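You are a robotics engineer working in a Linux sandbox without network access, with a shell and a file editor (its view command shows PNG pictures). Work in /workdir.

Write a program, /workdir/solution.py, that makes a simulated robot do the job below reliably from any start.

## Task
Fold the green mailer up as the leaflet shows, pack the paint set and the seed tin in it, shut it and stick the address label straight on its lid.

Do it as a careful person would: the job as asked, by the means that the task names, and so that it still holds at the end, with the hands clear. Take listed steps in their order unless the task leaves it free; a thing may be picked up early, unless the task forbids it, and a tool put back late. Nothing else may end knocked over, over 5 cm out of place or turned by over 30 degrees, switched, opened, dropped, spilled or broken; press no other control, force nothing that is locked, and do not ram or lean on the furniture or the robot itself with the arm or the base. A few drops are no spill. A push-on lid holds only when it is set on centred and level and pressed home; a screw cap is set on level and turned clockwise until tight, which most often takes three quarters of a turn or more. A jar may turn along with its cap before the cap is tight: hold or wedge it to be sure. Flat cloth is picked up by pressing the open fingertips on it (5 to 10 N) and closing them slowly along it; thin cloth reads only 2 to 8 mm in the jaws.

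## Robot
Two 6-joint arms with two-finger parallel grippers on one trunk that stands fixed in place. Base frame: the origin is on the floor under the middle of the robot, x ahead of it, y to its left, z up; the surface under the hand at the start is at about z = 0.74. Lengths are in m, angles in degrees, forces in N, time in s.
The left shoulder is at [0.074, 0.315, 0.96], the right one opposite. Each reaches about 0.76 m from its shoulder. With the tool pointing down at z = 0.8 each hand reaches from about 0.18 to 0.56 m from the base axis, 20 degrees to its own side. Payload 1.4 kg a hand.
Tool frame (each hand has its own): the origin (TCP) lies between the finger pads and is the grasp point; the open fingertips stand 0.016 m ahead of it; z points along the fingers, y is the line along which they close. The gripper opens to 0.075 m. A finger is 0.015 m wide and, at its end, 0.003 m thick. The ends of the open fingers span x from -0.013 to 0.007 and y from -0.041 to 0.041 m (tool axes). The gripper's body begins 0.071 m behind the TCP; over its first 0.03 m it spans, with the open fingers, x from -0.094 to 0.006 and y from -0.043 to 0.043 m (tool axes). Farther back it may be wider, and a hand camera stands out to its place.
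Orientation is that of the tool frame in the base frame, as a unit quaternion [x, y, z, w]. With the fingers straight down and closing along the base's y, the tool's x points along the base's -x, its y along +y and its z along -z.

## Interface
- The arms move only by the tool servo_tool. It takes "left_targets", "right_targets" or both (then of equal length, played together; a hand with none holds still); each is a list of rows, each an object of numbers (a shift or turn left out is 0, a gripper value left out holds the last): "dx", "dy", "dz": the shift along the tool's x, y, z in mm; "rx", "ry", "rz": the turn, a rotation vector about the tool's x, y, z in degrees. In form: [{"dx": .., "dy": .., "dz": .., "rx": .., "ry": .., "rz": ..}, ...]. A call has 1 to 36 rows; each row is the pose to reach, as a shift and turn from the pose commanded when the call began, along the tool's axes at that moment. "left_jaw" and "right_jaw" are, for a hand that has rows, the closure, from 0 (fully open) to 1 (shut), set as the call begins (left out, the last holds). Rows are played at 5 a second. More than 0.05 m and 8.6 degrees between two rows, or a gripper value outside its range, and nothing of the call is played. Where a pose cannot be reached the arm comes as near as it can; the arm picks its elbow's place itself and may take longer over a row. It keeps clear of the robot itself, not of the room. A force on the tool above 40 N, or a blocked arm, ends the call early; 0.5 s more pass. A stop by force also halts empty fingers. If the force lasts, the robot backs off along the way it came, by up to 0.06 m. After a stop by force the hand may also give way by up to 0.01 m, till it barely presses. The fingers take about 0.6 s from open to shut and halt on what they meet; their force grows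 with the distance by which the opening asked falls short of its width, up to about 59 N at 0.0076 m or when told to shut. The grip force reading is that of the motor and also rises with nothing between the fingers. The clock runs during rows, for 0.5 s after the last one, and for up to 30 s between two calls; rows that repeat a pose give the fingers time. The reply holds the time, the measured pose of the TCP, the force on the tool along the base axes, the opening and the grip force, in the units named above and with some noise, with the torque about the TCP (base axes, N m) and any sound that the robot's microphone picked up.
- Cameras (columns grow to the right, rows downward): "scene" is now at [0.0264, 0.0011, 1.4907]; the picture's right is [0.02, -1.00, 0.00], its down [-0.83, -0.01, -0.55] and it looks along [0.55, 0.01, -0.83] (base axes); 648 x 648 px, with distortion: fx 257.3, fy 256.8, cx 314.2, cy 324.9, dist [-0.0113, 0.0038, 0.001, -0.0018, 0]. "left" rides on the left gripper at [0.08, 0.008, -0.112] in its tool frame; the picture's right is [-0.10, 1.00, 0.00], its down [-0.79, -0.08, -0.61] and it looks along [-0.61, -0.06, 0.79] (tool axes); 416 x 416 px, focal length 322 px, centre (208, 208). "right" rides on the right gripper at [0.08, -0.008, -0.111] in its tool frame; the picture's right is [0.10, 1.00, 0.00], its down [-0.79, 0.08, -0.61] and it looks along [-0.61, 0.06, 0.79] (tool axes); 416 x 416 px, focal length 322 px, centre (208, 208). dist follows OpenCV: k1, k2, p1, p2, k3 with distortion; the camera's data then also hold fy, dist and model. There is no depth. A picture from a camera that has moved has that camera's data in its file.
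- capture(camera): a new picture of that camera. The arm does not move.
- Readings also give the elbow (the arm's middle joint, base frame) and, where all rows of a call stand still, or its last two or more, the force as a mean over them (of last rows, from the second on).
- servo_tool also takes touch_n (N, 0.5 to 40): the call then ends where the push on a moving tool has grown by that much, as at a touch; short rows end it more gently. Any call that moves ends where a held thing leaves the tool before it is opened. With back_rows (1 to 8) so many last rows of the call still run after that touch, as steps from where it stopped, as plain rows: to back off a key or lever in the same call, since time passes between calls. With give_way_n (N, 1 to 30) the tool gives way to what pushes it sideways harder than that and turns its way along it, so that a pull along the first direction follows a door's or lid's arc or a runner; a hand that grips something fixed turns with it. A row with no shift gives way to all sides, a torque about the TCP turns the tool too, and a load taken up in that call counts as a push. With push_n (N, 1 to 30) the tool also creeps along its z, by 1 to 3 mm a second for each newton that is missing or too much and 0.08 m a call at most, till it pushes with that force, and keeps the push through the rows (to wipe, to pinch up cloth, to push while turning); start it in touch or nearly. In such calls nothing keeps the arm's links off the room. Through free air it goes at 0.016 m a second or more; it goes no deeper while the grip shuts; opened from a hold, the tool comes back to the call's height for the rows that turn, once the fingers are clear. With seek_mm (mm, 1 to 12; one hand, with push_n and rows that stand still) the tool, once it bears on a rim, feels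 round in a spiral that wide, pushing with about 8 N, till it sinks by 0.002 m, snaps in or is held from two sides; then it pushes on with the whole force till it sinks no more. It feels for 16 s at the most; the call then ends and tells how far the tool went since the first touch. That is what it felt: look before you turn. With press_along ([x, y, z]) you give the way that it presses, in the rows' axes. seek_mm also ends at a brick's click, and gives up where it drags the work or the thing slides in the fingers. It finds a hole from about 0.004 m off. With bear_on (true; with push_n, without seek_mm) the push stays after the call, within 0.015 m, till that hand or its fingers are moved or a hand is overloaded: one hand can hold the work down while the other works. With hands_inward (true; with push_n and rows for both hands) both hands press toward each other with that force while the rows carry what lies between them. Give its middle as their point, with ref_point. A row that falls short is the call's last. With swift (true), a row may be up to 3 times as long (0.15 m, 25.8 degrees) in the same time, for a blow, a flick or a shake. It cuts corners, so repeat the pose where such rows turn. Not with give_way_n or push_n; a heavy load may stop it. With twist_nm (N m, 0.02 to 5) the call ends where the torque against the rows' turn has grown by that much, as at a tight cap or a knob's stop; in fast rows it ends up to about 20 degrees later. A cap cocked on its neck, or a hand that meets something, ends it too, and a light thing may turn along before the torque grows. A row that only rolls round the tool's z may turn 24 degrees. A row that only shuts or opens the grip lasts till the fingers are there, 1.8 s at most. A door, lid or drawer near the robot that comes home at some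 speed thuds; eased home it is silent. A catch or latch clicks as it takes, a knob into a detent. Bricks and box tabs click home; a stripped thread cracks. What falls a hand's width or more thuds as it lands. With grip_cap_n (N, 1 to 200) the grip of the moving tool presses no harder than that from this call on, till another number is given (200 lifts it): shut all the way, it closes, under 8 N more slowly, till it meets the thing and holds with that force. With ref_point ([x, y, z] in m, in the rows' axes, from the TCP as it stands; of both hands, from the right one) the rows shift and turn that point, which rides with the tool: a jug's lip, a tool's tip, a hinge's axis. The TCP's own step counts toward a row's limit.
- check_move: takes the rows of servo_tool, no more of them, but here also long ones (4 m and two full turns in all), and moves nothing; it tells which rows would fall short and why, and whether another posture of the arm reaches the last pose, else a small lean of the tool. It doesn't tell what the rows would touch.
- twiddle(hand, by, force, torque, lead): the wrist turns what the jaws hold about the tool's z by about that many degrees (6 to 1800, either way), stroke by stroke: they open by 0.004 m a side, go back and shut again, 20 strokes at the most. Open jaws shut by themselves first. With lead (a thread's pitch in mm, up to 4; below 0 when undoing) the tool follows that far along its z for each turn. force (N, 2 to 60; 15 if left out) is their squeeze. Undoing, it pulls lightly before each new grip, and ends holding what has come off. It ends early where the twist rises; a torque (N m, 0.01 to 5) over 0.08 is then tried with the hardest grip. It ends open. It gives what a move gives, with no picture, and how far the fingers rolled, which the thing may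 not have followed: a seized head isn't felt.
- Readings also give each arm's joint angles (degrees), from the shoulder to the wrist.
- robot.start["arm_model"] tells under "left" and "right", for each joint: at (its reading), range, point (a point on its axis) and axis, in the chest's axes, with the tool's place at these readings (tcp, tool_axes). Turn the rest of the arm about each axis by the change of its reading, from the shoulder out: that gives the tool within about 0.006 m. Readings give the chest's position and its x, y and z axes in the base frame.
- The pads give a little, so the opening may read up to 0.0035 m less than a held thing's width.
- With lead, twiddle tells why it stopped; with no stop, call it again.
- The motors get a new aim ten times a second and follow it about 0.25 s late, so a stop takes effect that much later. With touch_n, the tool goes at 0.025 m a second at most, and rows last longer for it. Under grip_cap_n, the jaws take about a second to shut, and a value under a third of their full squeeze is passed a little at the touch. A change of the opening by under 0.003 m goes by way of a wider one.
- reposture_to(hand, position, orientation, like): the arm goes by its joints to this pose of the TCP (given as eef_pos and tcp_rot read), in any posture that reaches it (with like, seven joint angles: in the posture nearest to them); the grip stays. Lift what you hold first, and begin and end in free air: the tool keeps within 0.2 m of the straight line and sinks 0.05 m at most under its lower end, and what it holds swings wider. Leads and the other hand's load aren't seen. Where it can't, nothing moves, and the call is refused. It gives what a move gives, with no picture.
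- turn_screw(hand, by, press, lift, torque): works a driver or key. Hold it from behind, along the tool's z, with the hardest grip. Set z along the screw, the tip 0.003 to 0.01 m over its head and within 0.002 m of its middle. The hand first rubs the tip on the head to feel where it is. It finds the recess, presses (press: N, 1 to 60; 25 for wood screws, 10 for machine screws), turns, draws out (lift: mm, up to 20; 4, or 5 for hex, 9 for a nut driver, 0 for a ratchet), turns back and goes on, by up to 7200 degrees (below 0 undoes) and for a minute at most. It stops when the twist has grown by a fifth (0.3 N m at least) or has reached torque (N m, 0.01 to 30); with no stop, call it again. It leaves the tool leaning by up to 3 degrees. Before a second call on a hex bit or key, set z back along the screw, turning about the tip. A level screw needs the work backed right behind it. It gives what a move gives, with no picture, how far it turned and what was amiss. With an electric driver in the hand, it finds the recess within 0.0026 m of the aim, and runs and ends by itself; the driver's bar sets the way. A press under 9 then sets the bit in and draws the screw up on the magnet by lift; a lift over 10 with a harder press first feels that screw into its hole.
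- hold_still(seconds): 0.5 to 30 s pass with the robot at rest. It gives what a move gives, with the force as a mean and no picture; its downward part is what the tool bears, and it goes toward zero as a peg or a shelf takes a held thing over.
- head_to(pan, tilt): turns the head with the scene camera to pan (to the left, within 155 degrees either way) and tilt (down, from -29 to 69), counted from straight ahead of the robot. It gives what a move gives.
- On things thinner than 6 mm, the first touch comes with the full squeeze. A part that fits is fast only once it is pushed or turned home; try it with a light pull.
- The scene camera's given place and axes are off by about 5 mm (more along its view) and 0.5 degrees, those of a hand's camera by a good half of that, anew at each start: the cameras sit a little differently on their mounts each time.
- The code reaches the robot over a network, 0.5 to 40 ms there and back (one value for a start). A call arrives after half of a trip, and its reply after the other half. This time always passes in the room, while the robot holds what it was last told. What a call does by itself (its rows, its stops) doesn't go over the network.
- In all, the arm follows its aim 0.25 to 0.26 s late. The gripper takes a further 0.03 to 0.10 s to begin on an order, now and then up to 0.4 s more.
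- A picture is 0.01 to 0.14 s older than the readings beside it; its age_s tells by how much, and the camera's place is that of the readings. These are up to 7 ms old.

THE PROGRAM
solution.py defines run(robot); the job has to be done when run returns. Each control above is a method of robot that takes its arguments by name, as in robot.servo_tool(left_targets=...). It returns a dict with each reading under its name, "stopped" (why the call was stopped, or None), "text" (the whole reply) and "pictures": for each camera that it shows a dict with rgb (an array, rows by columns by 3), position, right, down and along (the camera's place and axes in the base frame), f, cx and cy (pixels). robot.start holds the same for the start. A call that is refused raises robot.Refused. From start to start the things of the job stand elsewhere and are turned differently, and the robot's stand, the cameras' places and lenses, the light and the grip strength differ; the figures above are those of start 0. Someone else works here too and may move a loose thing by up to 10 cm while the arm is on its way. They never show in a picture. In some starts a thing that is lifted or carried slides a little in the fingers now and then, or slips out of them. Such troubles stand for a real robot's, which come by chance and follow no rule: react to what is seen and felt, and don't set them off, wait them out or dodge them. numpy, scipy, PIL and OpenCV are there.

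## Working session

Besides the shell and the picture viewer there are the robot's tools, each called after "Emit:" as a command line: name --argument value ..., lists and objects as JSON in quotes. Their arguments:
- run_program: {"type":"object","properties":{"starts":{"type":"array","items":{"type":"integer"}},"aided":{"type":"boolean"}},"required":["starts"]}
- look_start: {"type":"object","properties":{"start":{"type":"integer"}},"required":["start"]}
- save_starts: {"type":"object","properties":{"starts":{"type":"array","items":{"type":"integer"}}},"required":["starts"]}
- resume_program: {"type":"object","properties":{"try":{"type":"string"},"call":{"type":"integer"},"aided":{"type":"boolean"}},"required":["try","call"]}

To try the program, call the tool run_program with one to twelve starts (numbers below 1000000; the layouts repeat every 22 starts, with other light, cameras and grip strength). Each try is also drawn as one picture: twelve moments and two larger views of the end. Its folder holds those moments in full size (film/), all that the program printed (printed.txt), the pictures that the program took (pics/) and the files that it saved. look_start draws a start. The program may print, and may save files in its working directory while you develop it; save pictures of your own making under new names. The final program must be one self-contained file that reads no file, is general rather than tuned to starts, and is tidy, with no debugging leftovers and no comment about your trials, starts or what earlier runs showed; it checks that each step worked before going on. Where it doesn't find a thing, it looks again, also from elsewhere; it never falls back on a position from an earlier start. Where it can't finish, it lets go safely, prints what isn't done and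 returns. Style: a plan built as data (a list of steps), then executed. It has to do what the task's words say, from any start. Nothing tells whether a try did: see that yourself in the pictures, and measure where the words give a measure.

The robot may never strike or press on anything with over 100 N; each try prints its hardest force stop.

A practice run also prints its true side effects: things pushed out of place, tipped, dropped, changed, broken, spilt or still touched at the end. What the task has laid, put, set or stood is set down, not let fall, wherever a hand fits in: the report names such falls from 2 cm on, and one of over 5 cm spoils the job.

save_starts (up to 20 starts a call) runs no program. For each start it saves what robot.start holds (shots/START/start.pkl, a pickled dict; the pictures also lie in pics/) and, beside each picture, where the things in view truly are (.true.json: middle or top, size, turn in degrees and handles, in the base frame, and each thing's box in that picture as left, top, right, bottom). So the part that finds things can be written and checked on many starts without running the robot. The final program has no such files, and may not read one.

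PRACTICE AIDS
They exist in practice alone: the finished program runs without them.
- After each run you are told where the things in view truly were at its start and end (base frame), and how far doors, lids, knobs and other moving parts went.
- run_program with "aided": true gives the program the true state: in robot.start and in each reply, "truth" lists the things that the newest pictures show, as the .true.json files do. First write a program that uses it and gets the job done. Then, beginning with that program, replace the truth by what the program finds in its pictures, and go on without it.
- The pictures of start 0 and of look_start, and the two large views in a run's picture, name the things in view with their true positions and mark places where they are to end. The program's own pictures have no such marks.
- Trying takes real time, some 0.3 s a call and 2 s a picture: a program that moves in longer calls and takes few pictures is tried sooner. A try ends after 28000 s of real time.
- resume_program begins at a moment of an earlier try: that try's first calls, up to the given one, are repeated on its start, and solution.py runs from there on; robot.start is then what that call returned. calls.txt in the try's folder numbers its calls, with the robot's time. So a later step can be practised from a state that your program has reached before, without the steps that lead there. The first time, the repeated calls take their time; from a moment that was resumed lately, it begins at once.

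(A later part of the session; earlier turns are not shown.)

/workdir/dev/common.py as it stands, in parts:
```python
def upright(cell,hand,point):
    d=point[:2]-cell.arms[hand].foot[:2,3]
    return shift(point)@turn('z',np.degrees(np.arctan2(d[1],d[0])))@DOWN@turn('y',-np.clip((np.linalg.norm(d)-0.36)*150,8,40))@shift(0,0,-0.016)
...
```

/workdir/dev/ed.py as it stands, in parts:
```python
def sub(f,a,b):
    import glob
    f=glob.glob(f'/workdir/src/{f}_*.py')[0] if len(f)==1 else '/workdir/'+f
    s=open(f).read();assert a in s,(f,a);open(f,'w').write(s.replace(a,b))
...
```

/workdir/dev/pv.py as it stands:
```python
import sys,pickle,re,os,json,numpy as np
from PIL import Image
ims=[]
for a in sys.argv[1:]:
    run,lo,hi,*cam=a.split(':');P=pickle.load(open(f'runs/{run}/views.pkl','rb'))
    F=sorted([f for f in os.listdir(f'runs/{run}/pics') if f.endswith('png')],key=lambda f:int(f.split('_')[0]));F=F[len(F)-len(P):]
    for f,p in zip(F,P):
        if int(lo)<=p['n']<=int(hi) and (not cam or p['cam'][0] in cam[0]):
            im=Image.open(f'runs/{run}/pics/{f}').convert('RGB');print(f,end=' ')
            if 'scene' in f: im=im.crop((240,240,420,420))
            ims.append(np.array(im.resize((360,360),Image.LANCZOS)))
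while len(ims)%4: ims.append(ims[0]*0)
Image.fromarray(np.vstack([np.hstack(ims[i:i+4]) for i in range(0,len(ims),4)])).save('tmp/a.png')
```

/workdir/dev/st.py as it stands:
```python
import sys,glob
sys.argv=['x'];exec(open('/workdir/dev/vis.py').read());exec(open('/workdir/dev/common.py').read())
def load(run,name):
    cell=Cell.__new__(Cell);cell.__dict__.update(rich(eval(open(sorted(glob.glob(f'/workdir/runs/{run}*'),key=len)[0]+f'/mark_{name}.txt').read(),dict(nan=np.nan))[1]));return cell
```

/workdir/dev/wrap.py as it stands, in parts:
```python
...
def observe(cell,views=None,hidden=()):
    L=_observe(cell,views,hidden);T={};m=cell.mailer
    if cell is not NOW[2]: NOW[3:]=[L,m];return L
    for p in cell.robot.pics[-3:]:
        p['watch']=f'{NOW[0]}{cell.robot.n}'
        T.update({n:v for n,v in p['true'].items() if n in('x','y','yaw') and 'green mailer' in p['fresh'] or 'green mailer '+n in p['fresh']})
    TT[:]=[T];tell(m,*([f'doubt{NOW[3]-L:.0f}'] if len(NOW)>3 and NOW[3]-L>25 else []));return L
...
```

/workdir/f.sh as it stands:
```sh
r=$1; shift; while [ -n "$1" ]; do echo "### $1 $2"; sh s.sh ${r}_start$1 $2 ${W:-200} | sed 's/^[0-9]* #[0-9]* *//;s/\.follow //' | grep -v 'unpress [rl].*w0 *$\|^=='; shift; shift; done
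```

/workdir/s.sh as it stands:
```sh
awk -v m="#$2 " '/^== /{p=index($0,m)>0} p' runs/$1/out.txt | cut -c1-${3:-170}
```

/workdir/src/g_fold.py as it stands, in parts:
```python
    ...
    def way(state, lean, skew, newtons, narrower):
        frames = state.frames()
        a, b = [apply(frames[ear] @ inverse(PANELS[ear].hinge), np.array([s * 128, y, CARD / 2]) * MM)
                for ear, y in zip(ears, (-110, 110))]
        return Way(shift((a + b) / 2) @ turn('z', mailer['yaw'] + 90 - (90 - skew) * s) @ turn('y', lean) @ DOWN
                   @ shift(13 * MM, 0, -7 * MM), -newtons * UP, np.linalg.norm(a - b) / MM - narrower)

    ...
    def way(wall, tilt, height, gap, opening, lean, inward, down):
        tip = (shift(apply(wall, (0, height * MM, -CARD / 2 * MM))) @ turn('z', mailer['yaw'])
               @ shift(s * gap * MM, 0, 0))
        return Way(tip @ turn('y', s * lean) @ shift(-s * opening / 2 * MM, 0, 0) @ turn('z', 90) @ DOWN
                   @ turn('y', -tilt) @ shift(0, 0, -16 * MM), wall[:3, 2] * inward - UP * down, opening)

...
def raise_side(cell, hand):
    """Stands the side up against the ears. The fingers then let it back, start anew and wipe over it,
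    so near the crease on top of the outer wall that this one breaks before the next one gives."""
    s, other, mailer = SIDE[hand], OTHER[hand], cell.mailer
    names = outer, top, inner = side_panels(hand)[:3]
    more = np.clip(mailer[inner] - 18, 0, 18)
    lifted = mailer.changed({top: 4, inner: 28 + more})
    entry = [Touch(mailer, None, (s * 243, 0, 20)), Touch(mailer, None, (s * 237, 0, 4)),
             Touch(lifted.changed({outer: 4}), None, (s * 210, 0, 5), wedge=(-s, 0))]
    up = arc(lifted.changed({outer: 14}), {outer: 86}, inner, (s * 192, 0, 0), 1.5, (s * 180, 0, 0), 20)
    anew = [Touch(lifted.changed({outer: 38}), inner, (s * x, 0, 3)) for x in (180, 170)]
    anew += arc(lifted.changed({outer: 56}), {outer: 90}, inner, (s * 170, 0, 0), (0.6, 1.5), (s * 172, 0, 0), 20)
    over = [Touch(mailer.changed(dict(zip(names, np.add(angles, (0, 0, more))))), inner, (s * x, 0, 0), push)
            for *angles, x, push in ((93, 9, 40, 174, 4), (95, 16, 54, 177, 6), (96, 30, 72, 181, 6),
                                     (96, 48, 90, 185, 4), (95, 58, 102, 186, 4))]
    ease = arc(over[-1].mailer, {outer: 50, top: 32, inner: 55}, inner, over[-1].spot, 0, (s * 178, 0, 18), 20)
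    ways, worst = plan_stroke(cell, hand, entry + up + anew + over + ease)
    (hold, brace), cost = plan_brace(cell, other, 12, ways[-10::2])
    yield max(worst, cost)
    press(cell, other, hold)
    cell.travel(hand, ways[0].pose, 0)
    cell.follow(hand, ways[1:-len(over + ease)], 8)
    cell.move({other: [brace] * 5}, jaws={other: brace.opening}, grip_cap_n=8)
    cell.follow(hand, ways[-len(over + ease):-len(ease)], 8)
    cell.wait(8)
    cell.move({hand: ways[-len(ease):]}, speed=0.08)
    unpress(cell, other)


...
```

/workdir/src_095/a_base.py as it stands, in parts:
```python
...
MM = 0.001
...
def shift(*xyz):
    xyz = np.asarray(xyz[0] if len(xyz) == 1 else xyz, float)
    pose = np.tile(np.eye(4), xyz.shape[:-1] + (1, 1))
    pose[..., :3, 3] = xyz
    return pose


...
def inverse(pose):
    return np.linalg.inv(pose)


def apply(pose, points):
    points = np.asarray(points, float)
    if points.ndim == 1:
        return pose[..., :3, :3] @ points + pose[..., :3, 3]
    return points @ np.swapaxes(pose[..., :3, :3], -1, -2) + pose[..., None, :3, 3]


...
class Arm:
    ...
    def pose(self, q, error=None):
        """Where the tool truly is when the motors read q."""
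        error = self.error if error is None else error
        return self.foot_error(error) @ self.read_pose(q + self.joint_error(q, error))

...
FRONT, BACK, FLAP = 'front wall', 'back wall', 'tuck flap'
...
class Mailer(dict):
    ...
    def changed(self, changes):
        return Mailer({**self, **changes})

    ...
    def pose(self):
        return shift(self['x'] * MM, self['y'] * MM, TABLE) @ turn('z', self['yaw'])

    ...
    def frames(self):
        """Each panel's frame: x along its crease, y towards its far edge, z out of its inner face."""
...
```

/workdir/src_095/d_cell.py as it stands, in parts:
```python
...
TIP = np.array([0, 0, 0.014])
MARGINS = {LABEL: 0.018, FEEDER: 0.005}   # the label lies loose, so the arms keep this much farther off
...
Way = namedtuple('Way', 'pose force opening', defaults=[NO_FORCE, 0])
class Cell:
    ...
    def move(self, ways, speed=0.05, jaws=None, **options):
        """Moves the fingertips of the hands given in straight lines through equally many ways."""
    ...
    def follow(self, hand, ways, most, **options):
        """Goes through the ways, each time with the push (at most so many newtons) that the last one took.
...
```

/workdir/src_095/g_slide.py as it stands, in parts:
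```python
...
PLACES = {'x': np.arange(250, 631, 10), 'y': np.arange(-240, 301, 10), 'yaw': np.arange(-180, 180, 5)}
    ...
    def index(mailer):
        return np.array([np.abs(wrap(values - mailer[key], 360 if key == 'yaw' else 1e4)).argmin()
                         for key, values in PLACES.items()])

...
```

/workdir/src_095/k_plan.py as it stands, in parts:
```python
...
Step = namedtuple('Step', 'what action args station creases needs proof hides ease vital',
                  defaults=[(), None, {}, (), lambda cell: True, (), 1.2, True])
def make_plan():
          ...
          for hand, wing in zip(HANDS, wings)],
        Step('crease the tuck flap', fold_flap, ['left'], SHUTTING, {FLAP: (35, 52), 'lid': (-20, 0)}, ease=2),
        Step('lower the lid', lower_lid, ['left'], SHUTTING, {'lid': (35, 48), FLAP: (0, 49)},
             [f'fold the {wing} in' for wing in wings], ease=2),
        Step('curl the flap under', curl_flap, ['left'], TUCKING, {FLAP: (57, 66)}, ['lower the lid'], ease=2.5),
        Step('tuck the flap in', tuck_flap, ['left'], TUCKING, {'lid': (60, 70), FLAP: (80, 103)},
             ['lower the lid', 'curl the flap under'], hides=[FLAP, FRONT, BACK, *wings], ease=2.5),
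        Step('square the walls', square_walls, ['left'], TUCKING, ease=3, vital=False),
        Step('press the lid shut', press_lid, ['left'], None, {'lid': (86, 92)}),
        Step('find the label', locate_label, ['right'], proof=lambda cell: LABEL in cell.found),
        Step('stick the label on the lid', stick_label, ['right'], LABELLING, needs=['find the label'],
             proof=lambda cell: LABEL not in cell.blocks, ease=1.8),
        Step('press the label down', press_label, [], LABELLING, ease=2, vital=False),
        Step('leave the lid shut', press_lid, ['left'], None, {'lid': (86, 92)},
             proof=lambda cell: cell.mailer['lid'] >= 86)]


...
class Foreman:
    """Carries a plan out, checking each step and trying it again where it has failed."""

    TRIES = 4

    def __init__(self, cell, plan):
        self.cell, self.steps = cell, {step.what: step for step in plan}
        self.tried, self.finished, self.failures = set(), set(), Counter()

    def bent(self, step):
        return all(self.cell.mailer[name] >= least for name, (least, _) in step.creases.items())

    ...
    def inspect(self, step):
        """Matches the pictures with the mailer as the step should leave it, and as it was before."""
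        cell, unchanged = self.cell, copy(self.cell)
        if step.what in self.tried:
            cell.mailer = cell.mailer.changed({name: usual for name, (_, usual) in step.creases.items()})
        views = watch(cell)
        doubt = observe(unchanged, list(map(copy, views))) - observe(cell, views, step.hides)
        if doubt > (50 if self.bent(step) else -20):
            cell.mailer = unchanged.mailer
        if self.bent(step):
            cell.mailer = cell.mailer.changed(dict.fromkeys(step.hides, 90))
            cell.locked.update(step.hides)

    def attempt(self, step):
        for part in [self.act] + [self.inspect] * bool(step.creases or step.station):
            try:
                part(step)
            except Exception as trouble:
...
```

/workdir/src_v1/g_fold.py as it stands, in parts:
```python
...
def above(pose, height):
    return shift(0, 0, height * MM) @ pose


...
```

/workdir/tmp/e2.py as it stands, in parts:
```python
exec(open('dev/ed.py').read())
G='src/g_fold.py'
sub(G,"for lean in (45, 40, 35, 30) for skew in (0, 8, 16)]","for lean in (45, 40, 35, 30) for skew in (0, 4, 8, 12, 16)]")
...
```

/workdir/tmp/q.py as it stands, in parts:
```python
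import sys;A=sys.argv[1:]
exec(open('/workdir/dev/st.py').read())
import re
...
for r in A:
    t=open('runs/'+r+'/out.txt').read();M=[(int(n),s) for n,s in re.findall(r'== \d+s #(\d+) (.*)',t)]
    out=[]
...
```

```bash
cd /workdir; for d in runs/09[0-5]*; do echo "$d $(stat -c '%w|%y' $d/solution.py | cut -c12-19,47-56) $(stat -c '%y' $d/calls.txt | cut -c12-19) $(wc -l < $d/calls.txt)"; done | awk '{printf "%s %s %s %s; ", substr($1,6),$2,$3,$4}'; echo; for a in "70 1056" "79 991" "81 888" "85 679"; do W=100 sh f.sh 095 $a | grep -v tow | tail -n 15 | head -n 12 | tr '\n' ' '; echo; echo; done; for s in 84 75 67 82; do n=$(grep -o '#[0-9]* raise_side right' runs/095_start$s/out.txt | head -1| tr -d '#' | cut -d' ' -f1); echo OK $s;  W=100 sh f.sh 095 $s $n | grep strain;  W=100 sh f.sh 095 $s $n | grep -v tow | tail -n 13 | tr '\n' ' '; echo; done; grep -c lean_lid runs/095*/out.txt | tr '\n' ' '
```

```text
090_start14 05:21:52 05:21:52. 00:00:00; 091_start0 05:31:07 05:31:07. 00:00:00; 091_start1 05:35:02 05:35:02. 00:00:00; 091_start10 05:34:32 05:34:32. 00:00:00; 091_start11 05:34:56 05:34:56. 00:00:00; 091_start12 05:32:43 05:32:43. 00:00:00; 091_start15 05:33:35 05:33:35. 00:00:00; 091_start16 05:33:33 05:33:33. 00:00:00; 091_start19 05:34:57 05:34:57. 00:00:00; 091_start21 05:33:36 05:33:36. 00:00:00; 091_start4 05:31:08 05:31:08. 00:00:00; 091_start5 05:31:04 05:31:04. 00:00:00; 091_start7 05:31:07 05:31:07. 00:00:00; 092_start11 06:58:05 06:58:05. 00:00:00; 093_start22 07:22:11 07:22:11. 00:00:00; 093_start26 07:21:09 07:21:09. 00:00:00; 093_start27 07:22:08 07:22:08. 00:00:00; 093_start28 07:21:10 07:21:10. 00:00:00; 093_start31 07:20:21 07:20:21. 00:00:00; 093_start33 07:22:02 07:22:02. 00:00:00; 093_start35 07:21:11 07:21:11. 00:00:00; 093_start37 07:22:09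 07:22:09. 00:00:00; 093_start40 07:20:22 07:20:22. 00:00:00; 093_start41 07:20:19 07:20:19. 00:00:00; 093_start42 07:20:20 07:20:20. 00:00:00; 093_start43 07:21:08 07:21:08. 00:00:00; 094_start45 08:42:49 08:42:49. 00:00:00; 094_start46 08:42:49 08:42:49. 00:00:00; 094_start47 08:43:20 08:43:20. 00:00:00; 094_start49 08:42:49 08:42:49. 00:00:00; 094_start51 08:43:50 08:43:50. 00:00:00; 094_start52 08:43:53 08:43:53. 00:00:00; 094_start54 08:43:54 08:43:54. 00:00:00; 094_start55 08:43:21 08:43:21. 00:00:00; 094_start56 08:43:18 08:43:18. 00:00:00; 094_start58 08:42:48 08:42:48. 00:00:00; 094_start60 08:43:45 08:43:45. 00:00:00; 094_start61 08:43:17 08:43:17. 00:00:00; 095_start66 09:54:48 09:54:48. 00:00:00; 095_start67 09:54:13 09:54:13. 00:00:00; 095_start70 09:54:12 09:54:12. 00:00:00; 095_start71 09:53:41 09:53:41. 00:00:00; 095_start73 09:54:46 09:54:46. 00:00:00; 095_start75 09:54:07 09:54:07. 00:00:00; 095_start79 09:53:42 09:53:42. 00:00:00; 095_start81 09:54:39 09:54:39. 00:00:00; 095_start82 09:54:49 09:54:49. 00:00:00; 095_start84 09:53:41 09:53:41. 00:00:00; 095_start85 09:53:39 09:53:39. 00:00:00; 095_start86 09:54:12 09:54:12. 00:00:00; 
r[97,-1,88] e[1,-1,-1] F[-0.2,0.0,0.1] w0  r[170,-1,55] e[0,-1,1] F[-0.7,0.2,-1.0] w0  r[164,-2,45] e[0,-2,-1] F[1.2,-0.2,1.3] w0  r[137,0,70] e[-1,0,4] F[-2.6,0.6,-2.8] w0  r[103,0,84] e[-14,0,6] F[0.1,-0.2,1.4] w0  r[96,0,81] e[2,0,-1] F[-0.7,-0.2,-0.3] w0  .raise_side l[-50,-7,4] e[0,-7,-3] F[-0.1,0.9,-16.8] w0  r[88,-3,80] e[3,-3,-3] F[-3.1,-0.2,-2.3] w0  r[92,-6,75] e[16,-6,-8] F[-4.9,0.2,-5.8] w0  r[92,-6,74] e[26,-6,-5] F[-5.9,1.3,-13.2] w0  .wait l[-50,-7,4] e[0,-7,-3] F[-0.0,1.0,-16.9] w0 r[92,-6,74] e[26,-6,-5] F[-6.0,1.5,-13 .raise_side r[153,-1,78] e[-1,-1,1] F[-0.7,0.5,-1.3] w0  

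r[96,0,87] e[2,0,-1] F[-0.4,-0.1,0.0] w0  r[163,-1,56] e[1,-1,-2] F[0.5,-0.2,1.0] w0  r[161,-2,47] e[0,-2,-1] F[-0.1,0.2,-0.0] w0  r[136,-1,68] e[-2,-1,1] F[0.6,-0.6,1.2] w0  r[120,0,75] e[3,0,-2] F[-0.3,-0.2,0.7] w0  r[96,-1,80] e[3,-1,-2] F[-0.9,-0.0,0.1] w0  .raise_side l[-53,-5,7] e[-3,-5,-1] F[0.4,0.6,-17.7] w0  r[92,-2,80] e[8,-2,-3] F[-4.0,0.3,-3.8] w0  r[94,-6,74] e[19,-5,-7] F[-6.5,0.4,-8.9] w0  r[95,-6,73] e[29,-6,-4] F[-7.1,2.4,-16.2] w0  .wait l[-53,-5,6] e[-4,-5,-1] F[0.4,0.5,-17.6] w0 r[95,-6,73] e[29,-6,-4] F[-7.1,2.3,-16 .raise_side r[155,-1,77] e[1,0,0] F[-0.2,0.1,-0.3] w0  

r[97,-1,86] e[3,-1,-3] F[0.0,-0.1,0.9] w0  r[167,-1,56] e[1,-1,-1] F[-0.3,0.1,-0.3] w0  r[161,-1,46] e[0,-1,-2] F[2.3,-1.1,2.5] w0  r[137,2,68] e[-2,2,1] F[-0.5,0.1,-0.6] w0  r[117,0,77] e[0,0,0] F[0.1,-0.5,0.6] w0  r[97,-1,80] e[4,0,-2] F[-0.6,-0.1,-0.3] w0  .raise_side l[-51,-5,5] e[-1,-5,-2] F[-0.3,0.2,-16.4] w0  r[97,-4,75] e[12,-4,-8] F[-3.4,-0.5,-1.7] w0  r[97,-4,74] e[22,-4,-8] F[-6.1,0.6,-8.0] w0  r[97,-5,73] e[31,-5,-4] F[-7.5,2.4,-17.1] w0  .wait l[-51,-5,5] e[-1,-4,-2] F[-0.3,0.1,-16.2] w0 r[96,-5,73] e[31,-5,-4] F[-7.5,2.3,-17 .raise_side r[155,0,76] e[1,0,-1] F[0.5,-0.7,1.6] w0  

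l[-137,-3,67] e[0,-3,0] F[1.7,0.7,-0.8] w0  l[-112,-2,79] e[4,-2,2] F[0.7,-0.3,0.2] w0  l[-94,-2,80] e[-1,-2,-1] F[1.3,0.3,-0.7] w0  .raise_side r[80,0,56] e[2,0,-3] F[-0.2,0.2,-12.2] w26  l[-90,-2,79] e[-6,-2,-4] F[4.0,0.3,-3.1] w0  l[-94,-14,65] e[-18,-14,-17] F[4.8,-0.5,-3.1] w0  l[-95,-9,63] e[-28,-9,-15] F[4.9,0.0,-4.8] w0  l[-94,0,60] e[-35,0,-11] F[5.6,-0.3,-5.1] w0  l[-96,-7,47] e[-38,-7,-20] F[3.2,-1.0,-2.0] w0  .wait l[-96,-7,46] e[-38,-7,-20] F[3.2,-1.0,-2.0] w0 r[80,0,56] e[2,0,-3] F[-0.2,0.2,-12. .raise_side l[-153,0,77] e[0,1,1] F[0.1,0.0,-0.2] w0  .unpress r[76,0,84] e[-2,-1,0] F[0.7,0.3,0.3] w26  

OK 84
  strain 6.4 -> slide 390 30 -110 (32s)
r[165,-2,43] e[-1,-1,-1] F[2.4,-0.6,3.4] w0  r[136,0,67] e[-2,0,1] F[1.0,-0.7,2.8] w0  r[120,0,75] e[3,0,-3] F[-0.1,-0.3,1.0] w0  r[97,0,79] e[3,0,-3] F[0.5,-0.9,1.3] w0  .raise_side l[-50,-6,4] e[0,-6,-3] F[-0.2,0.1,-15.9] w0  r[94,-2,77] e[9,-2,-6] F[-5.4,0.9,-4.2] w0  r[89,-3,73] e[13,-3,-10] F[-6.8,0.7,-8.1] w0  r[76,-4,66] e[9,-4,-13] F[-0.8,-1.3,-3.8] w0  r[64,-3,66] e[6,-3,-6] F[-0.4,0.0,-1.1] w0  r[61,-1,63] e[3,-1,-2] F[-0.5,0.4,-1.2] w0  .wait l[-50,-6,4] e[0,-5,-3] F[-0.2,-0.1,-15.8] w0 r[61,-1,63] e[3,-1,-2] F[-0.5,0.4,-1.2 .raise_side r[154,0,78] e[-1,0,0] F[-0.1,0.2,-0.1] w0    seen Rfe=91 Ro=51 Rt=32 Ri=67 | 
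OK 75
  strain 5.6 -> slide 380 0 -105 (8s)
r[160,-2,47] e[0,-3,-2] F[1.1,-0.3,0.6] w0  r[138,-1,67] e[-1,-1,0] F[-0.2,-0.0,-0.2] w0  r[117,0,78] e[0,0,0] F[-0.8,0.1,-0.4] w0  r[95,-1,79] e[3,-1,-3] F[-1.5,0.0,-0.7] w0  .raise_side l[-52,-6,5] e[-2,-6,-3] F[-0.2,-0.1,-15.9] w0  r[92,-2,79] e[8,-3,-4] F[-5.3,0.8,-6.0] w0  r[82,-3,74] e[7,-3,-7] F[-4.0,-0.4,-6.4] w0  r[79,-3,68] e[14,-3,-8] F[-3.7,0.3,-9.8] w0  r[69,-8,55] e[11,-9,-13] F[2.3,-0.3,-5.8] w0  r[67,-8,54] e[8,-8,-10] F[1.3,1.0,-6.2] w0  .wait l[-52,-5,4] e[-2,-5,-3] F[-0.2,-0.2,-15.8] w0 r[67,-8,54] e[8,-8,-10] F[1.3,1.0,-6 .raise_side r[155,-1,78] e[0,-1,0] F[-0.1,-0.3,0.1] w0    seen Rfe=90 Ro=47 Rt=32 Ri=84 | 
OK 67
  strain 6.5 -> slide 400 10 -100 (4s)
r[161,-1,47] e[3,-1,-2] F[-1.9,1.1,-2.2] w0  r[138,1,69] e[0,0,2] F[-2.5,1.2,-2.2] w0  r[110,-3,84] e[-7,-3,6] F[-2.7,0.9,-2.4] w0  r[89,-3,83] e[-4,-3,0] F[-2.6,0.6,-2.5] w0  .raise_side l[-53,-5,3] e[-3,-5,-4] F[-0.0,-0.2,-15.1] w0  r[86,-3,81] e[2,-3,-2] F[-4.8,1.6,-5.9] w0  r[80,-4,74] e[5,-4,-7] F[-3.3,-0.2,-6.6] w0  r[74,-5,65] e[9,-5,-12] F[-0.3,-0.6,-5.0] w0  r[67,-3,61] e[9,-3,-8] F[-0.4,0.5,-3.1] w0  r[69,-2,57] e[10,-2,-6] F[-0.2,0.5,-3.9] w0  .wait l[-53,-5,3] e[-3,-5,-4] F[-0.0,-0.2,-15.1] w0 r[69,-2,56] e[10,-2,-6] F[0.0,0.2,-3 .raise_side r[156,0,79] e[2,0,2] F[-1.6,1.1,-3.0] w0    seen Rfe=91 Rbe=88 Ro=48 Rt=32 Ri=80 | 
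OK 82
  strain 1.2 
r[92,-1,90] e[-3,-1,1] F[-0.3,-0.4,-1.2] w1  r[166,-1,55] e[0,-1,-1] F[0.1,0.1,0.1] w1  r[164,-2,45] e[1,-2,-1] F[0.0,-0.1,0.4] w1  r[138,0,67] e[-1,0,1] F[-0.6,0.3,0.2] w1  r[117,-1,79] e[0,0,1] F[-1.7,0.4,-1.0] w1  r[94,-4,79] e[1,-3,-3] F[-1.9,0.1,-1.2] w1  .raise_side l[-53,-3,5] e[-3,-3,-2] F[0.2,-0.4,-15.7] w0  r[91,-4,78] e[7,-4,-5] F[-5.5,1.2,-4.9] w1  r[86,-5,73] e[11,-5,-8] F[-6.9,0.9,-9.1] w0  r[83,-5,68] e[18,-5,-8] F[-7.4,2.2,-13.0] w0  .wait l[-54,-3,5] e[-4,-2,-2] F[0.3,-0.4,-15.7] w0 r[83,-5,68] e[18,-5,-8] F[-7.3,2.1,-12 .raise_side r[155,-1,77] e[0,0,0] F[0.4,-0.9,0.9] w0    seen Ro=50 Rt=32 Ri=74 | doubt46 
runs/095_start66/out.txt:2 runs/095_start67/out.txt:0 runs/095_start70/out.txt:2 runs/095_start71/out.txt:0 runs/095_start73/out.txt:0 runs/095_start75/out.txt:0 runs/095_start79/out.txt:0 runs/095_start81/out.txt:0 runs/095_start82/out.txt:0 runs/095_start84/out.txt:0 runs/095_start85/out.txt:0 runs/095_start86/out.txt:0 
```

```bash
cd /workdir; cat > tmp/q2.py <<'E'
import sys;A=sys.argv[1]
exec(open('/workdir/dev/st.py').read())
import re
_ps=plan_stroke;W=[]
def plan_stroke(c,h,t,*a):
    r=_ps(c,h,t,*a);W[:]=r[0];return r
for r in sorted(glob.glob(f'runs/{A}_*')):
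    if A=='094': MARGINS={}
    t=open(r+'/out.txt').read();M=[(int(n),s) for n,s in re.findall(r'== \d+s #(\d+) (.*)',t)];k=0
    for (n,s),(n2,s2) in zip(M,M[1:]):
        if 'raise_side right' in s:
            k+=1
            if k>2: continue
            c=load(r[5:],n);seg=t[t.index(f'#{n} '+s):t.index(f'#{n2} '+s2)];tw=re.findall(r'x -> (-?\d+) (-?\d+) (-?\d+)',seg)
            if tw: c.mailer=c.mailer.changed(dict(zip(PLACES,map(float,tw[-1]))))
            w=next(raise_side(c,'right'));m=c.mailer
            def d(way):
                R=(inverse(m.pose)@way.pose)[:3,:3];return 'z%s x%s'%tuple(','.join('%.0f'%(10*v) for v in R[:,i]) for i in (2,0))
            print(r[-2:],'FAIL' if 'FAILED' in seg else 'ok  ',f"{m['x']:.0f} {m['y']:.0f} {m['yaw']:.0f} Ri{m['right inner wall']:.0f} s{w:.1f}",' | '.join(d(W[i]) for i in (-10,-8,-6,-5)),flush=True)
E
export OMP_NUM_THREADS=1; timeout 50 python3 tmp/q2.py 095 > tmp/o1 2>&1 & timeout 50 python3 tmp/q2.py 094 > tmp/o2 2>&1; wait; cat tmp/o1 tmp/o2
```

```text
66 FAIL 413 1 -94 Ri35 s1.9 z-2,5,-9 x-7,-7,-2 | z-2,5,-9 x-7,-7,-2 | z-2,5,-9 x-7,-7,-2 | z-2,5,-9 x-7,-7,-2
66 ok   404 13 -98 Ri30 s2.1 z-4,5,-8 x-6,-8,-3 | z-2,5,-9 x-5,-8,-3 | z0,5,-9 x-7,-6,-4 | z0,5,-9 x-7,-6,-4
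67 ok   400 11 -100 Ri23 s1.1 z-5,5,-6 x-4,-8,-4 | z-4,5,-8 x-3,-8,-4 | z-4,5,-8 x-3,-8,-4 | z-4,5,-8 x-3,-8,-4
70 FAIL 399 19 -111 Ri19 s1.8 z-2,5,-9 x-3,-9,-4 | z-2,5,-9 x-3,-9,-4 | z-2,5,-9 x-3,-9,-4 | z-2,5,-9 x-3,-9,-4
70 FAIL 398 20 -111 Ri20 s1.7 z-2,5,-9 x-3,-9,-4 | z-2,5,-9 x-3,-9,-4 | z-2,5,-9 x-3,-9,-4 | z-2,5,-9 x-3,-9,-4
71 ok   397 21 -105 Ri26 s1.1 z-4,5,-8 x-1,-8,-5 | z-4,5,-8 x-1,-8,-5 | z-4,5,-8 x-1,-8,-5 | z-4,5,-8 x-1,-8,-5
73 ok   403 16 -97 Ri19 s0.7 z-8,4,-5 x-6,-8,3 | z-8,4,-5 x-6,-8,3 | z-5,5,-6 x-7,-7,-0 | z-4,5,-8 x-7,-7,-1
75 ok   381 1 -105 Ri28 s1.3 z-5,4,-8 x-5,-9,-1 | z-2,5,-9 x-5,-8,-3 | z-2,5,-9 x-5,-8,-3 | z-2,5,-9 x-5,-8,-3
79 FAIL 402 16 -100 Ri18 s1.4 z-4,5,-8 x-3,-8,-4 | z-4,5,-8 x-3,-8,-4 | z-4,5,-8 x-3,-8,-4 | z-4,5,-8 x-3,-8,-4
79 FAIL 401 -10 -100 Ri26 s1.3 z-2,5,-9 x-3,-9,-4 | z-2,5,-9 x-3,-9,-4 | z-2,5,-9 x-3,-9,-4 | z-2,5,-9 x-3,-9,-4
45 ok   401 19 -100 Ri23 s1.1 z-5,5,-6 x-6,-8,-2 | z-4,5,-8 x-7,-7,-1 | z-4,5,-8 x-7,-7,-1 | z-4,5,-8 x-7,-7,-1
46 ok   404 33 -85 Ri27 s1.3 z-4,5,-8 x-9,-5,1 | z-2,5,-9 x-9,-5,-1 | z-2,5,-9 x-9,-5,-1 | z-2,5,-9 x-9,-5,-1
47 ok   383 -49 -94 Ri22 s0.7 z-5,4,-8 x-7,-7,1 | z-5,4,-8 x-7,-7,1 | z-5,4,-8 x-7,-7,1 | z-5,4,-8 x-7,-7,1
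49 ok   391 34 -99 Ri24 s1.2 z-5,4,-8 x-5,-9,-1 | z-4,5,-8 x-6,-8,-3 | z-4,5,-8 x-6,-8,-3 | z-4,5,-8 x-6,-8,-3
51 ok   393 -28 -85 Ri20 s1.2 z-4,4,-9 x-9,-3,2 | z-4,4,-9 x-9,-3,2 | z-4,4,-9 x-9,-3,2 | z-4,4,-9 x-9,-3,2
52 ok   402 -28 -97 Ri19 s1.0 z-7,4,-6 x-7,-6,4 | z-5,4,-8 x-8,-6,3 | z-4,4,-9 x-8,-5,1 | z-4,4,-9 x-8,-5,1
54 FAIL 397 -46 -83 Ri21 s3.5 z-8,4,-5 x-2,-9,-4 | z-7,5,-5 x-4,-8,-3 | z-7,5,-5 x-4,-8,-3 | z-5,5,-6 x-4,-8,-4
54 ok   398 -14 -82 Ri20 s1.6 z-8,4,-5 x-0,-8,-6 | z-8,4,-5 x-0,-8,-6 | z-7,5,-5 x-1,-7,-7 | z-7,5,-5 x-1,-7,-7
55 ok   391 -35 -93 Ri23 s0.7 z-7,4,-6 x-5,-9,-0 | z-4,5,-8 x-6,-8,-3 | z-4,5,-8 x-6,-8,-3 | z-4,5,-8 x-6,-8,-3
56 ok   425 -28 -94 Ri23 s1.0 z-8,4,-5 x-3,-9,-2 | z-7,5,-5 x-6,-8,-1 | z-5,5,-6 x-6,-8,-2 | z-4,5,-8 x-6,-8,-3
```

```bash
cd /workdir; for d in runs/08[5-9]* runs/09[0-5]*; do echo -n "${d#runs/} $(( ($(stat -c %Y $d/film.png 2>/dev/null || echo 0) - $(stat -c %Y $d/solution.py))/60 ))m/$(wc -l < $d/calls.txt); "; done 2>/dev/null | sed 's/_start/:/g'; echo; grep '^== ' runs/095_start66/out.txt | tail -9 | tr '\n' ' '; for n in $(grep -o '#[0-9]* \(curl\|tuck\|square\|press_lid\)' runs/095_start66/out.txt | head -4 | tr -d '#' | cut -d' ' -f1); do W=110 sh f.sh 095 66 $n | grep -v '^.tow' | tail -n 9; done; python3 dev/pv.py 095_start66:1385:1514
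```

```text
085:10 -29966559m/840; 086:10 -29966568m/909; 087:11 -29966584m/1126; 087:13 -29966585m/1203; 087:14 -29966585m/1573; 087:17 -29966586m/1560; 087:18 -29966586m/1567; 087:2 -29966584m/1731; 087:20 -29966586m/1522; 087:3 -29966585m/1644; 087:5 -29966585m/1062; 087:6 -29966584m/1095; 087:8 -29966584m/1763; 087:9 -29966586m/1903; 088:14 -29966673m/1523; 089:14 -29966714m/1503; 090:14 -29966721m/1411; 091:0 -29966731m/1039; 091:1 -29966735m/1674; 091:10 -29966734m/1512; 091:11 -29966734m/1171; 091:12 -29966732m/1508; 091:15 -29966733m/758; 091:16 -29966733m/1505; 091:19 -29966734m/1161; 091:21 -29966733m/1640; 091:4 -29966731m/1542; 091:5 -29966731m/1107; 091:7 -29966731m/1682; 092:11 -29966818m/960; 093:22 -29966842m/1626; 093:26 -29966841m/1749; 093:27 -29966842m/2092; 093:28 -29966841m/1541; 093:31 -29966840m/1959; 093:33 -29966842m/1162; 093:35 -29966841m/1579; 093:37 -29966842m/1619; 093:40 -29966840m/1663; 093:41 -29966840m/1501; 093:42 -29966840m/1772; 093:43 -29966841m/1470; 094:45 -29966922m/1574; 094:46 -29966922m/1642; 094:47 -29966923m/1399; 094:49 -29966922m/1647; 094:51 -29966923m/1543; 094:52 -29966923m/1439; 094:54 -29966923m/1421; 094:55 -29966923m/1413; 094:56 -29966923m/1398; 094:58 -29966922m/1469; 094:60 -29966923m/1151; 094:61 -29966923m/1479; 095:66 -29966994m/1627; 095:67 -29966994m/1608; 095:70 -29966994m/1233; 095:71 -29966993m/1847; 095:73 -29966994m/1466; 095:75 -29966994m/1736; 095:79 -29966993m/1120; 095:81 -29966994m/1053; 095:82 -29966994m/1441; 095:84 -29966993m/1512; 095:85 -29966993m/1513; 095:86 -29966994m/1483; 
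== 2156s #1291 fold_flap left  == 2211s #1319 lower_lid left  == 2267s #1353 curl_flap left  == 2312s #1400 tuck_flap left  == 2363s #1447 square_walls left  == 2405s #1480 press_lid left  == 2471s #1514 press_lid left RETRY == 2532s #1546 press_lid left RETRY == 2597s #1578 press_lid left RETRY .push_backed l[-7,-37,75] e[-2,-3,-2] F[0.1,2.9,-1.2] w0 r[-10,69,48] e[0,-1,0] F[-0.1,-2.0,-0.2] 
.push_backed l[-8,-37,75] e[-2,-3,-2] F[0.0,2.6,-1.0] w0 r[-10,69,48] e[0,-1,0] F[-0.1,-2.0,-0.1] 
.push_backed l[-8,-37,75] e[-2,-3,-2] F[0.0,2.6,-1.0] w0 r[-10,69,48] e[0,-1,0] F[-0.1,-2.0,-0.1] 
.push_backed l[-8,-37,75] e[-2,-3,-2] F[0.0,2.6,-1.0] w0 r[-10,69,48] e[0,-1,0] F[-0.1,-2.0,-0.1] 
.push_backed l[-8,-37,75] e[-2,-3,-2] F[0.0,2.6,-1.0] w0 r[-10,69,48] e[0,-1,0] F[-0.1,-2.0,-0.1] 
.push_backed l[-8,-55,88] e[-2,2,2] F[0.2,1.2,-1.0] w0 r[-10,70,48] e[0,-1,0] F[-0.4,-0.9,-0.2] w0
.push_backed l[-8,-75,100] e[-1,-1,2] F[0.3,0.6,-1.4] w0 r[-10,73,50] e[0,2,2] F[-0.7,0.0,-0.6] w0
.push_backed l[-8,-100,115] e[-1,0,2] F[0.3,0.4,-1.4] w0 r[-10,73,50] e[0,2,2] F[-0.7,0.0,-0.6] w0
  seen x=409 lid=45 tuck=66 |
.push_backed l[-8,-9,119] e[-3,3,1] F[0.4,2.6,-1.3] w54 r[-11,65,48] e[-1,-5,0] F[0.2,-2.4,-0.3] w
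.push_backed l[-7,-18,111] e[-3,2,1] F[0.4,3.1,-1.7] w48 r[-10,65,48] e[0,-5,0] F[0.0,-2.3,-0.4] w
.push_backed l[-8,-23,104] e[-3,0,0] F[0.1,3.4,-1.6] w48 r[-10,65,48] e[0,-5,0] F[-0.1,-2.2,-0.4] 
.push_backed l[-9,-26,96] e[-4,1,0] F[0.2,2.9,-1.1] w48 r[-10,65,48] e[0,-5,-1] F[-0.6,-1.8,-0.4] 
.push_backed l[-8,-30,92] e[-3,3,0] F[-0.5,-0.1,0.1] w40 r[-10,65,48] e[0,-5,0] F[-0.3,-1.3,-0.4] 
.push_backed l[-10,-46,88] e[-5,-5,-5] F[-0.3,-0.4,-0.6] w37 r[-11,75,50] e[-1,5,2] F[-0.5,0.1,-0.
.push_backed l[-8,-49,84] e[-3,-7,-8] F[0.0,0.2,-1.2] w30 r[-11,77,50] e[-1,7,2] F[-0.3,0.1,-0.0] 
.push_backed l[-6,-48,124] e[-1,0,2] F[0.2,0.6,-0.6] w36 r[-10,70,48] e[0,0,0] F[0.1,-0.0,0.3] w0 
  seen y=22 yaw=-101 lid=78 tuck=103 |
.push_backed l[-12,-87,43] e[-2,-3,-2] F[-0.2,-0.2,0.3] w0 r[-9,65,50] e[1,1,1] F[-0.6,0.0,-0.3] w
.push_backed l[-12,-68,42] e[-2,-3,-3] F[-0.2,0.1,0.6] w0 r[-9,66,50] e[1,1,1] F[-0.5,-0.0,-0.2] w
.push_backed l[-14,-67,41] e[-4,-5,-4] F[0.3,2.5,-0.1] w0 r[-10,64,50] e[0,0,1] F[-0.9,-1.7,-0.4] 
.push_backed l[-16,-65,42] e[-6,-3,-3] F[0.7,4.5,-0.2] w0 r[-10,62,49] e[0,-3,0] F[-0.3,-3.7,-0.4]
.push_backed l[-16,-65,42] e[-6,-2,-3] F[0.7,4.3,-0.3] w0 r[-10,62,49] e[0,-3,0] F[-0.3,-3.7,-0.4]
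.push_backed l[-16,-65,42] e[-6,-2,-3] F[0.7,4.3,-0.3] w0 r[-10,62,49] e[0,-3,0] F[-0.3,-3.6,-0.4]
.push_backed l[-11,-69,45] e[-1,-3,1] F[0.7,2.1,-3.0] w0 r[-10,67,51] e[0,2,2] F[-0.6,-0.2,-0.7] w
.push_backed l[-11,-84,45] e[-1,-2,1] F[0.5,1.4,-2.1] w0 r[-10,68,52] e[0,4,4] F[-0.7,-0.2,-0.8] w
  seen x=406 y=26 F=90 B=90 lid=46 tuck=90 Lw=90 |
l[-11,-33,103] e[-1,-2,0] F[0.1,-0.1,-1.4] w0 
l[-11,-37,92] e[-1,-2,-2] F[-0.0,-0.3,-1.0] w0 
l[-11,-38,84] e[-1,-1,0] F[-0.1,-0.2,-1.2] w0 
l[-11,-39,80] e[-1,-1,5] F[0.1,0.8,-4.1] w0 
l[-11,-40,72] e[-1,-1,8] F[-0.0,1.6,-8.3] w0 
.wait l[-11,-40,71] e[-1,-1,6] F[-0.0,1.3,-7.8] w0 r[206,23,229] e[1,1,2] F[-1.4,0.5,-0.5] w0 
  seen x=402 lid=55 |
  seen |
  FAILED
1445_scene.png 1446_left.png 1447_right.png 1492_scene.png 1493_left.png 1494_right.png 1525_scene.png 1526_left.png 1527_right.png 1559_scene.png 1560_left.png 1561_right.png 
```

View /workdir/tmp/a.png

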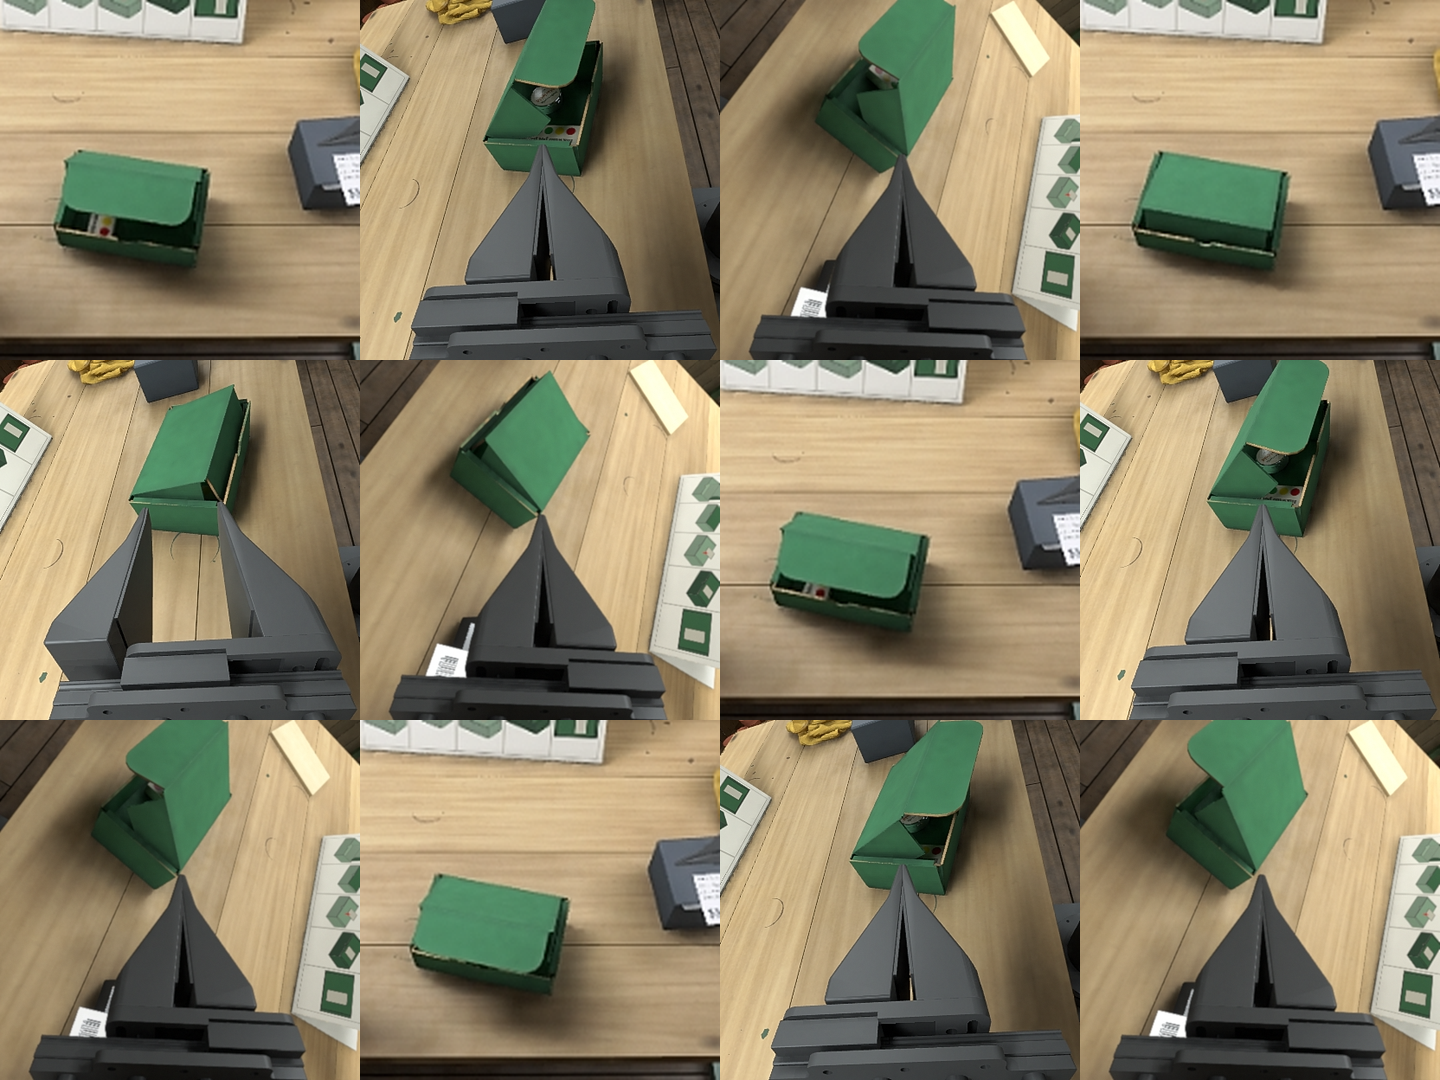

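```bash
cd /workdir; cat > tmp/e.py <<'E'
exec(open('/workdir/dev/ed.py').read())
f='src/g_fold.py'
sub(f,'''breaks before the next one gives."""''','''breaks before the next one gives.
    Where they stick, they wipe again a little higher."""''')
sub(f,"""    cell.follow(hand, ways[-len(over + ease):-len(ease)], 8)
""","""    leaning, upright, *wipe = ways[-len(over + ease) - 2:-len(ease)]
    for higher in (0, 5, 9, 13):
        if higher:
            cell.move({hand: [cell.pose(hand), above(leaning.pose, higher), above(upright.pose, higher)]})
        gone = cell.follow(hand, [Way(shift(touch.mailer.frames()[inner][:3, 1] * higher * MM) @ way.pose, way.force)
                                  for touch, way in zip(anew[-1:] + over, wipe)], 8)
        if gone == len(wipe) or s * apply(inverse(mailer.pose) @ cell.pose(hand), TIP)[0] < 86 * MM:
            break
""")
sub('k',"""        Step('press the lid shut', press_lid, ['left'], None, {'lid': (86, 92)}),""","""        Step('press the lid shut', press_lid, ['left'], None, {'lid': (86, 92)}, ['tuck the flap in']),""")
sub('k',"""{'lid': (86, 92)},
             proof=""","""{'lid': (86, 92)}, ['tuck the flap in'],
             proof=""")
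sub('k',"""            cell.locked.update(step.hides)
""","""            cell.locked.update(step.hides)
        if FLAP in cell.locked and not self.bent(tuck := self.steps['tuck the flap in']):
            cell.locked -= set(tuck.hides)
            cell.mailer = cell.mailer.changed({FLAP: 66})        # it has sprung out again
            observe(cell, views)
""")
sub('k',"TRIES = 4","TRIES = 6")
E
python3 tmp/e.py; cat dev/build.py; grep -n "def work" -A45 dev/wrap.py | cut -c1-170
```

```text
import sys,glob
# build.py experiment [run mark]...
src=''.join(open(f).read() for f in sorted(glob.glob('/workdir/src/*.py')))
marks=[]
for r,m in zip(sys.argv[2::2],sys.argv[3::2]):
    d=sorted(glob.glob(f'/workdir/runs/{r}*'))[0];mark=open(f'{d}/mark_{m}.txt').read();print(d.split('/')[-1],'call',mark[1:mark.index(',')]);marks.append(mark)
open('/workdir/solution.py','w').write(src+open('/workdir/dev/wrap.py').read()+f'\nnan=np.nan\nMARKS=[{",".join(marks)}]\nMARK=MARKS[0] if MARKS else None\n'+open('/workdir/dev/common.py').read()+open(f'/workdir/dev/{sys.argv[1]}.py').read())
compile(open('/workdir/solution.py').read(),'s','exec')
171:def work(cell,stop=None):
172-    f=Foreman(cell,make_plan());names=list(f.steps)
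173-    if hasattr(cell,'boss'): f.tried,f.finished,first=cell.boss;names=names[names.index(first):]
174-    for n in names:
175-        TOP[0]=n
176-        if not f.ensure(f.steps[n]):
177-            print('GAVE UP',n)
178-            if f.steps[n].vital: break
179-        if stop and stop in n: return
180-    else: print('ALL DONE',round(cell.robot.t),'cpu',round(time.process_time()))
181-    let_go(cell);watch(cell);cell.park()
182-_tow=tow
183-def tow(cell,grips,path_from,caught):
184-    n=cell.robot.n;a=Mailer(cell.mailer)
185-    _tow(cell,grips,path_from,caught);m=cell.mailer;t=true_mailer(cell)
186-    print("  tow"+" CAUGHT"*caught,*[(apply(g.pose,TIP)/MM).round().astype(int)[:2].tolist() for g in grips.values()],f'{(cell.robot.n-n-10)//3}x ->',*[round(m[k]) fo
```

```bash
cd /workdir; cat dev/light.py; ls -t dev | head -12 | tr '\n' ' '; grep -l MARK dev/*.py | tr '\n' ' '; grep -n "MARK" -B3 -A6 dev/common.py dev/wrap.py | cut -c1-190 | head -50
```

```text
def main(cell):
    work(cell)
sim.py wrapl.py lb.py sim2.py light.py wrap.py tk.py all.py c2.py pv.py rl.py pr.py dev/build.py dev/fake.py dev/sim.py dev/wrap.py dev/wrap.py-72-def run(robot):
dev/wrap.py-73-    spy=Spy(robot); out=sys.stdout; sys.stdout=open('out.txt','w',buffering=1)
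dev/wrap.py-74-    try:
dev/wrap.py:75:        if MARKS:
dev/wrap.py:76:            MARK=min(MARKS,key=lambda m:sum(np.linalg.norm(rich(m[1]['command'])[h][:3,3]-robot.start[h+'_eef_pos']) for h in HANDS)) if 'left_eef_pos' in robot.start else MAR
dev/wrap.py:77:            if len(MARKS)>1 and 'left_eef_pos' not in robot.start:
dev/wrap.py:78:                o=robot.hold_still(seconds=0.5);MARK=min(MARKS,key=lambda m:sum(np.linalg.norm(rich(m[1]['command'])[h][:3,3]-o[h+'_eef_pos']) for h in HANDS));MARK=(MARK[0]+1
dev/wrap.py:79:            cell=Cell.__new__(Cell); cell.__dict__.update(rich(MARK[1])); cell.__dict__.setdefault("clicks",0); cell.unsure=set(cell.__dict__.get("unsure",HANDS)); cell.locked
dev/wrap.py-80-            if 'left_eef_pos' not in robot.start: cell.wait(0.5)
dev/wrap.py-81-        else: cell=Cell(spy)
dev/wrap.py-82-        main(cell)
dev/wrap.py-83-    except Exception: print([(f.name,f.lineno) for f in traceback.extract_tb(sys.exc_info()[2])][1:], repr(sys.exc_info()[1])[:400])
dev/wrap.py-84-    sys.stdout.close(); sys.stdout=out
dev/wrap.py-85-    pickle.dump(spy.pics,open('views.pkl','wb'))
```

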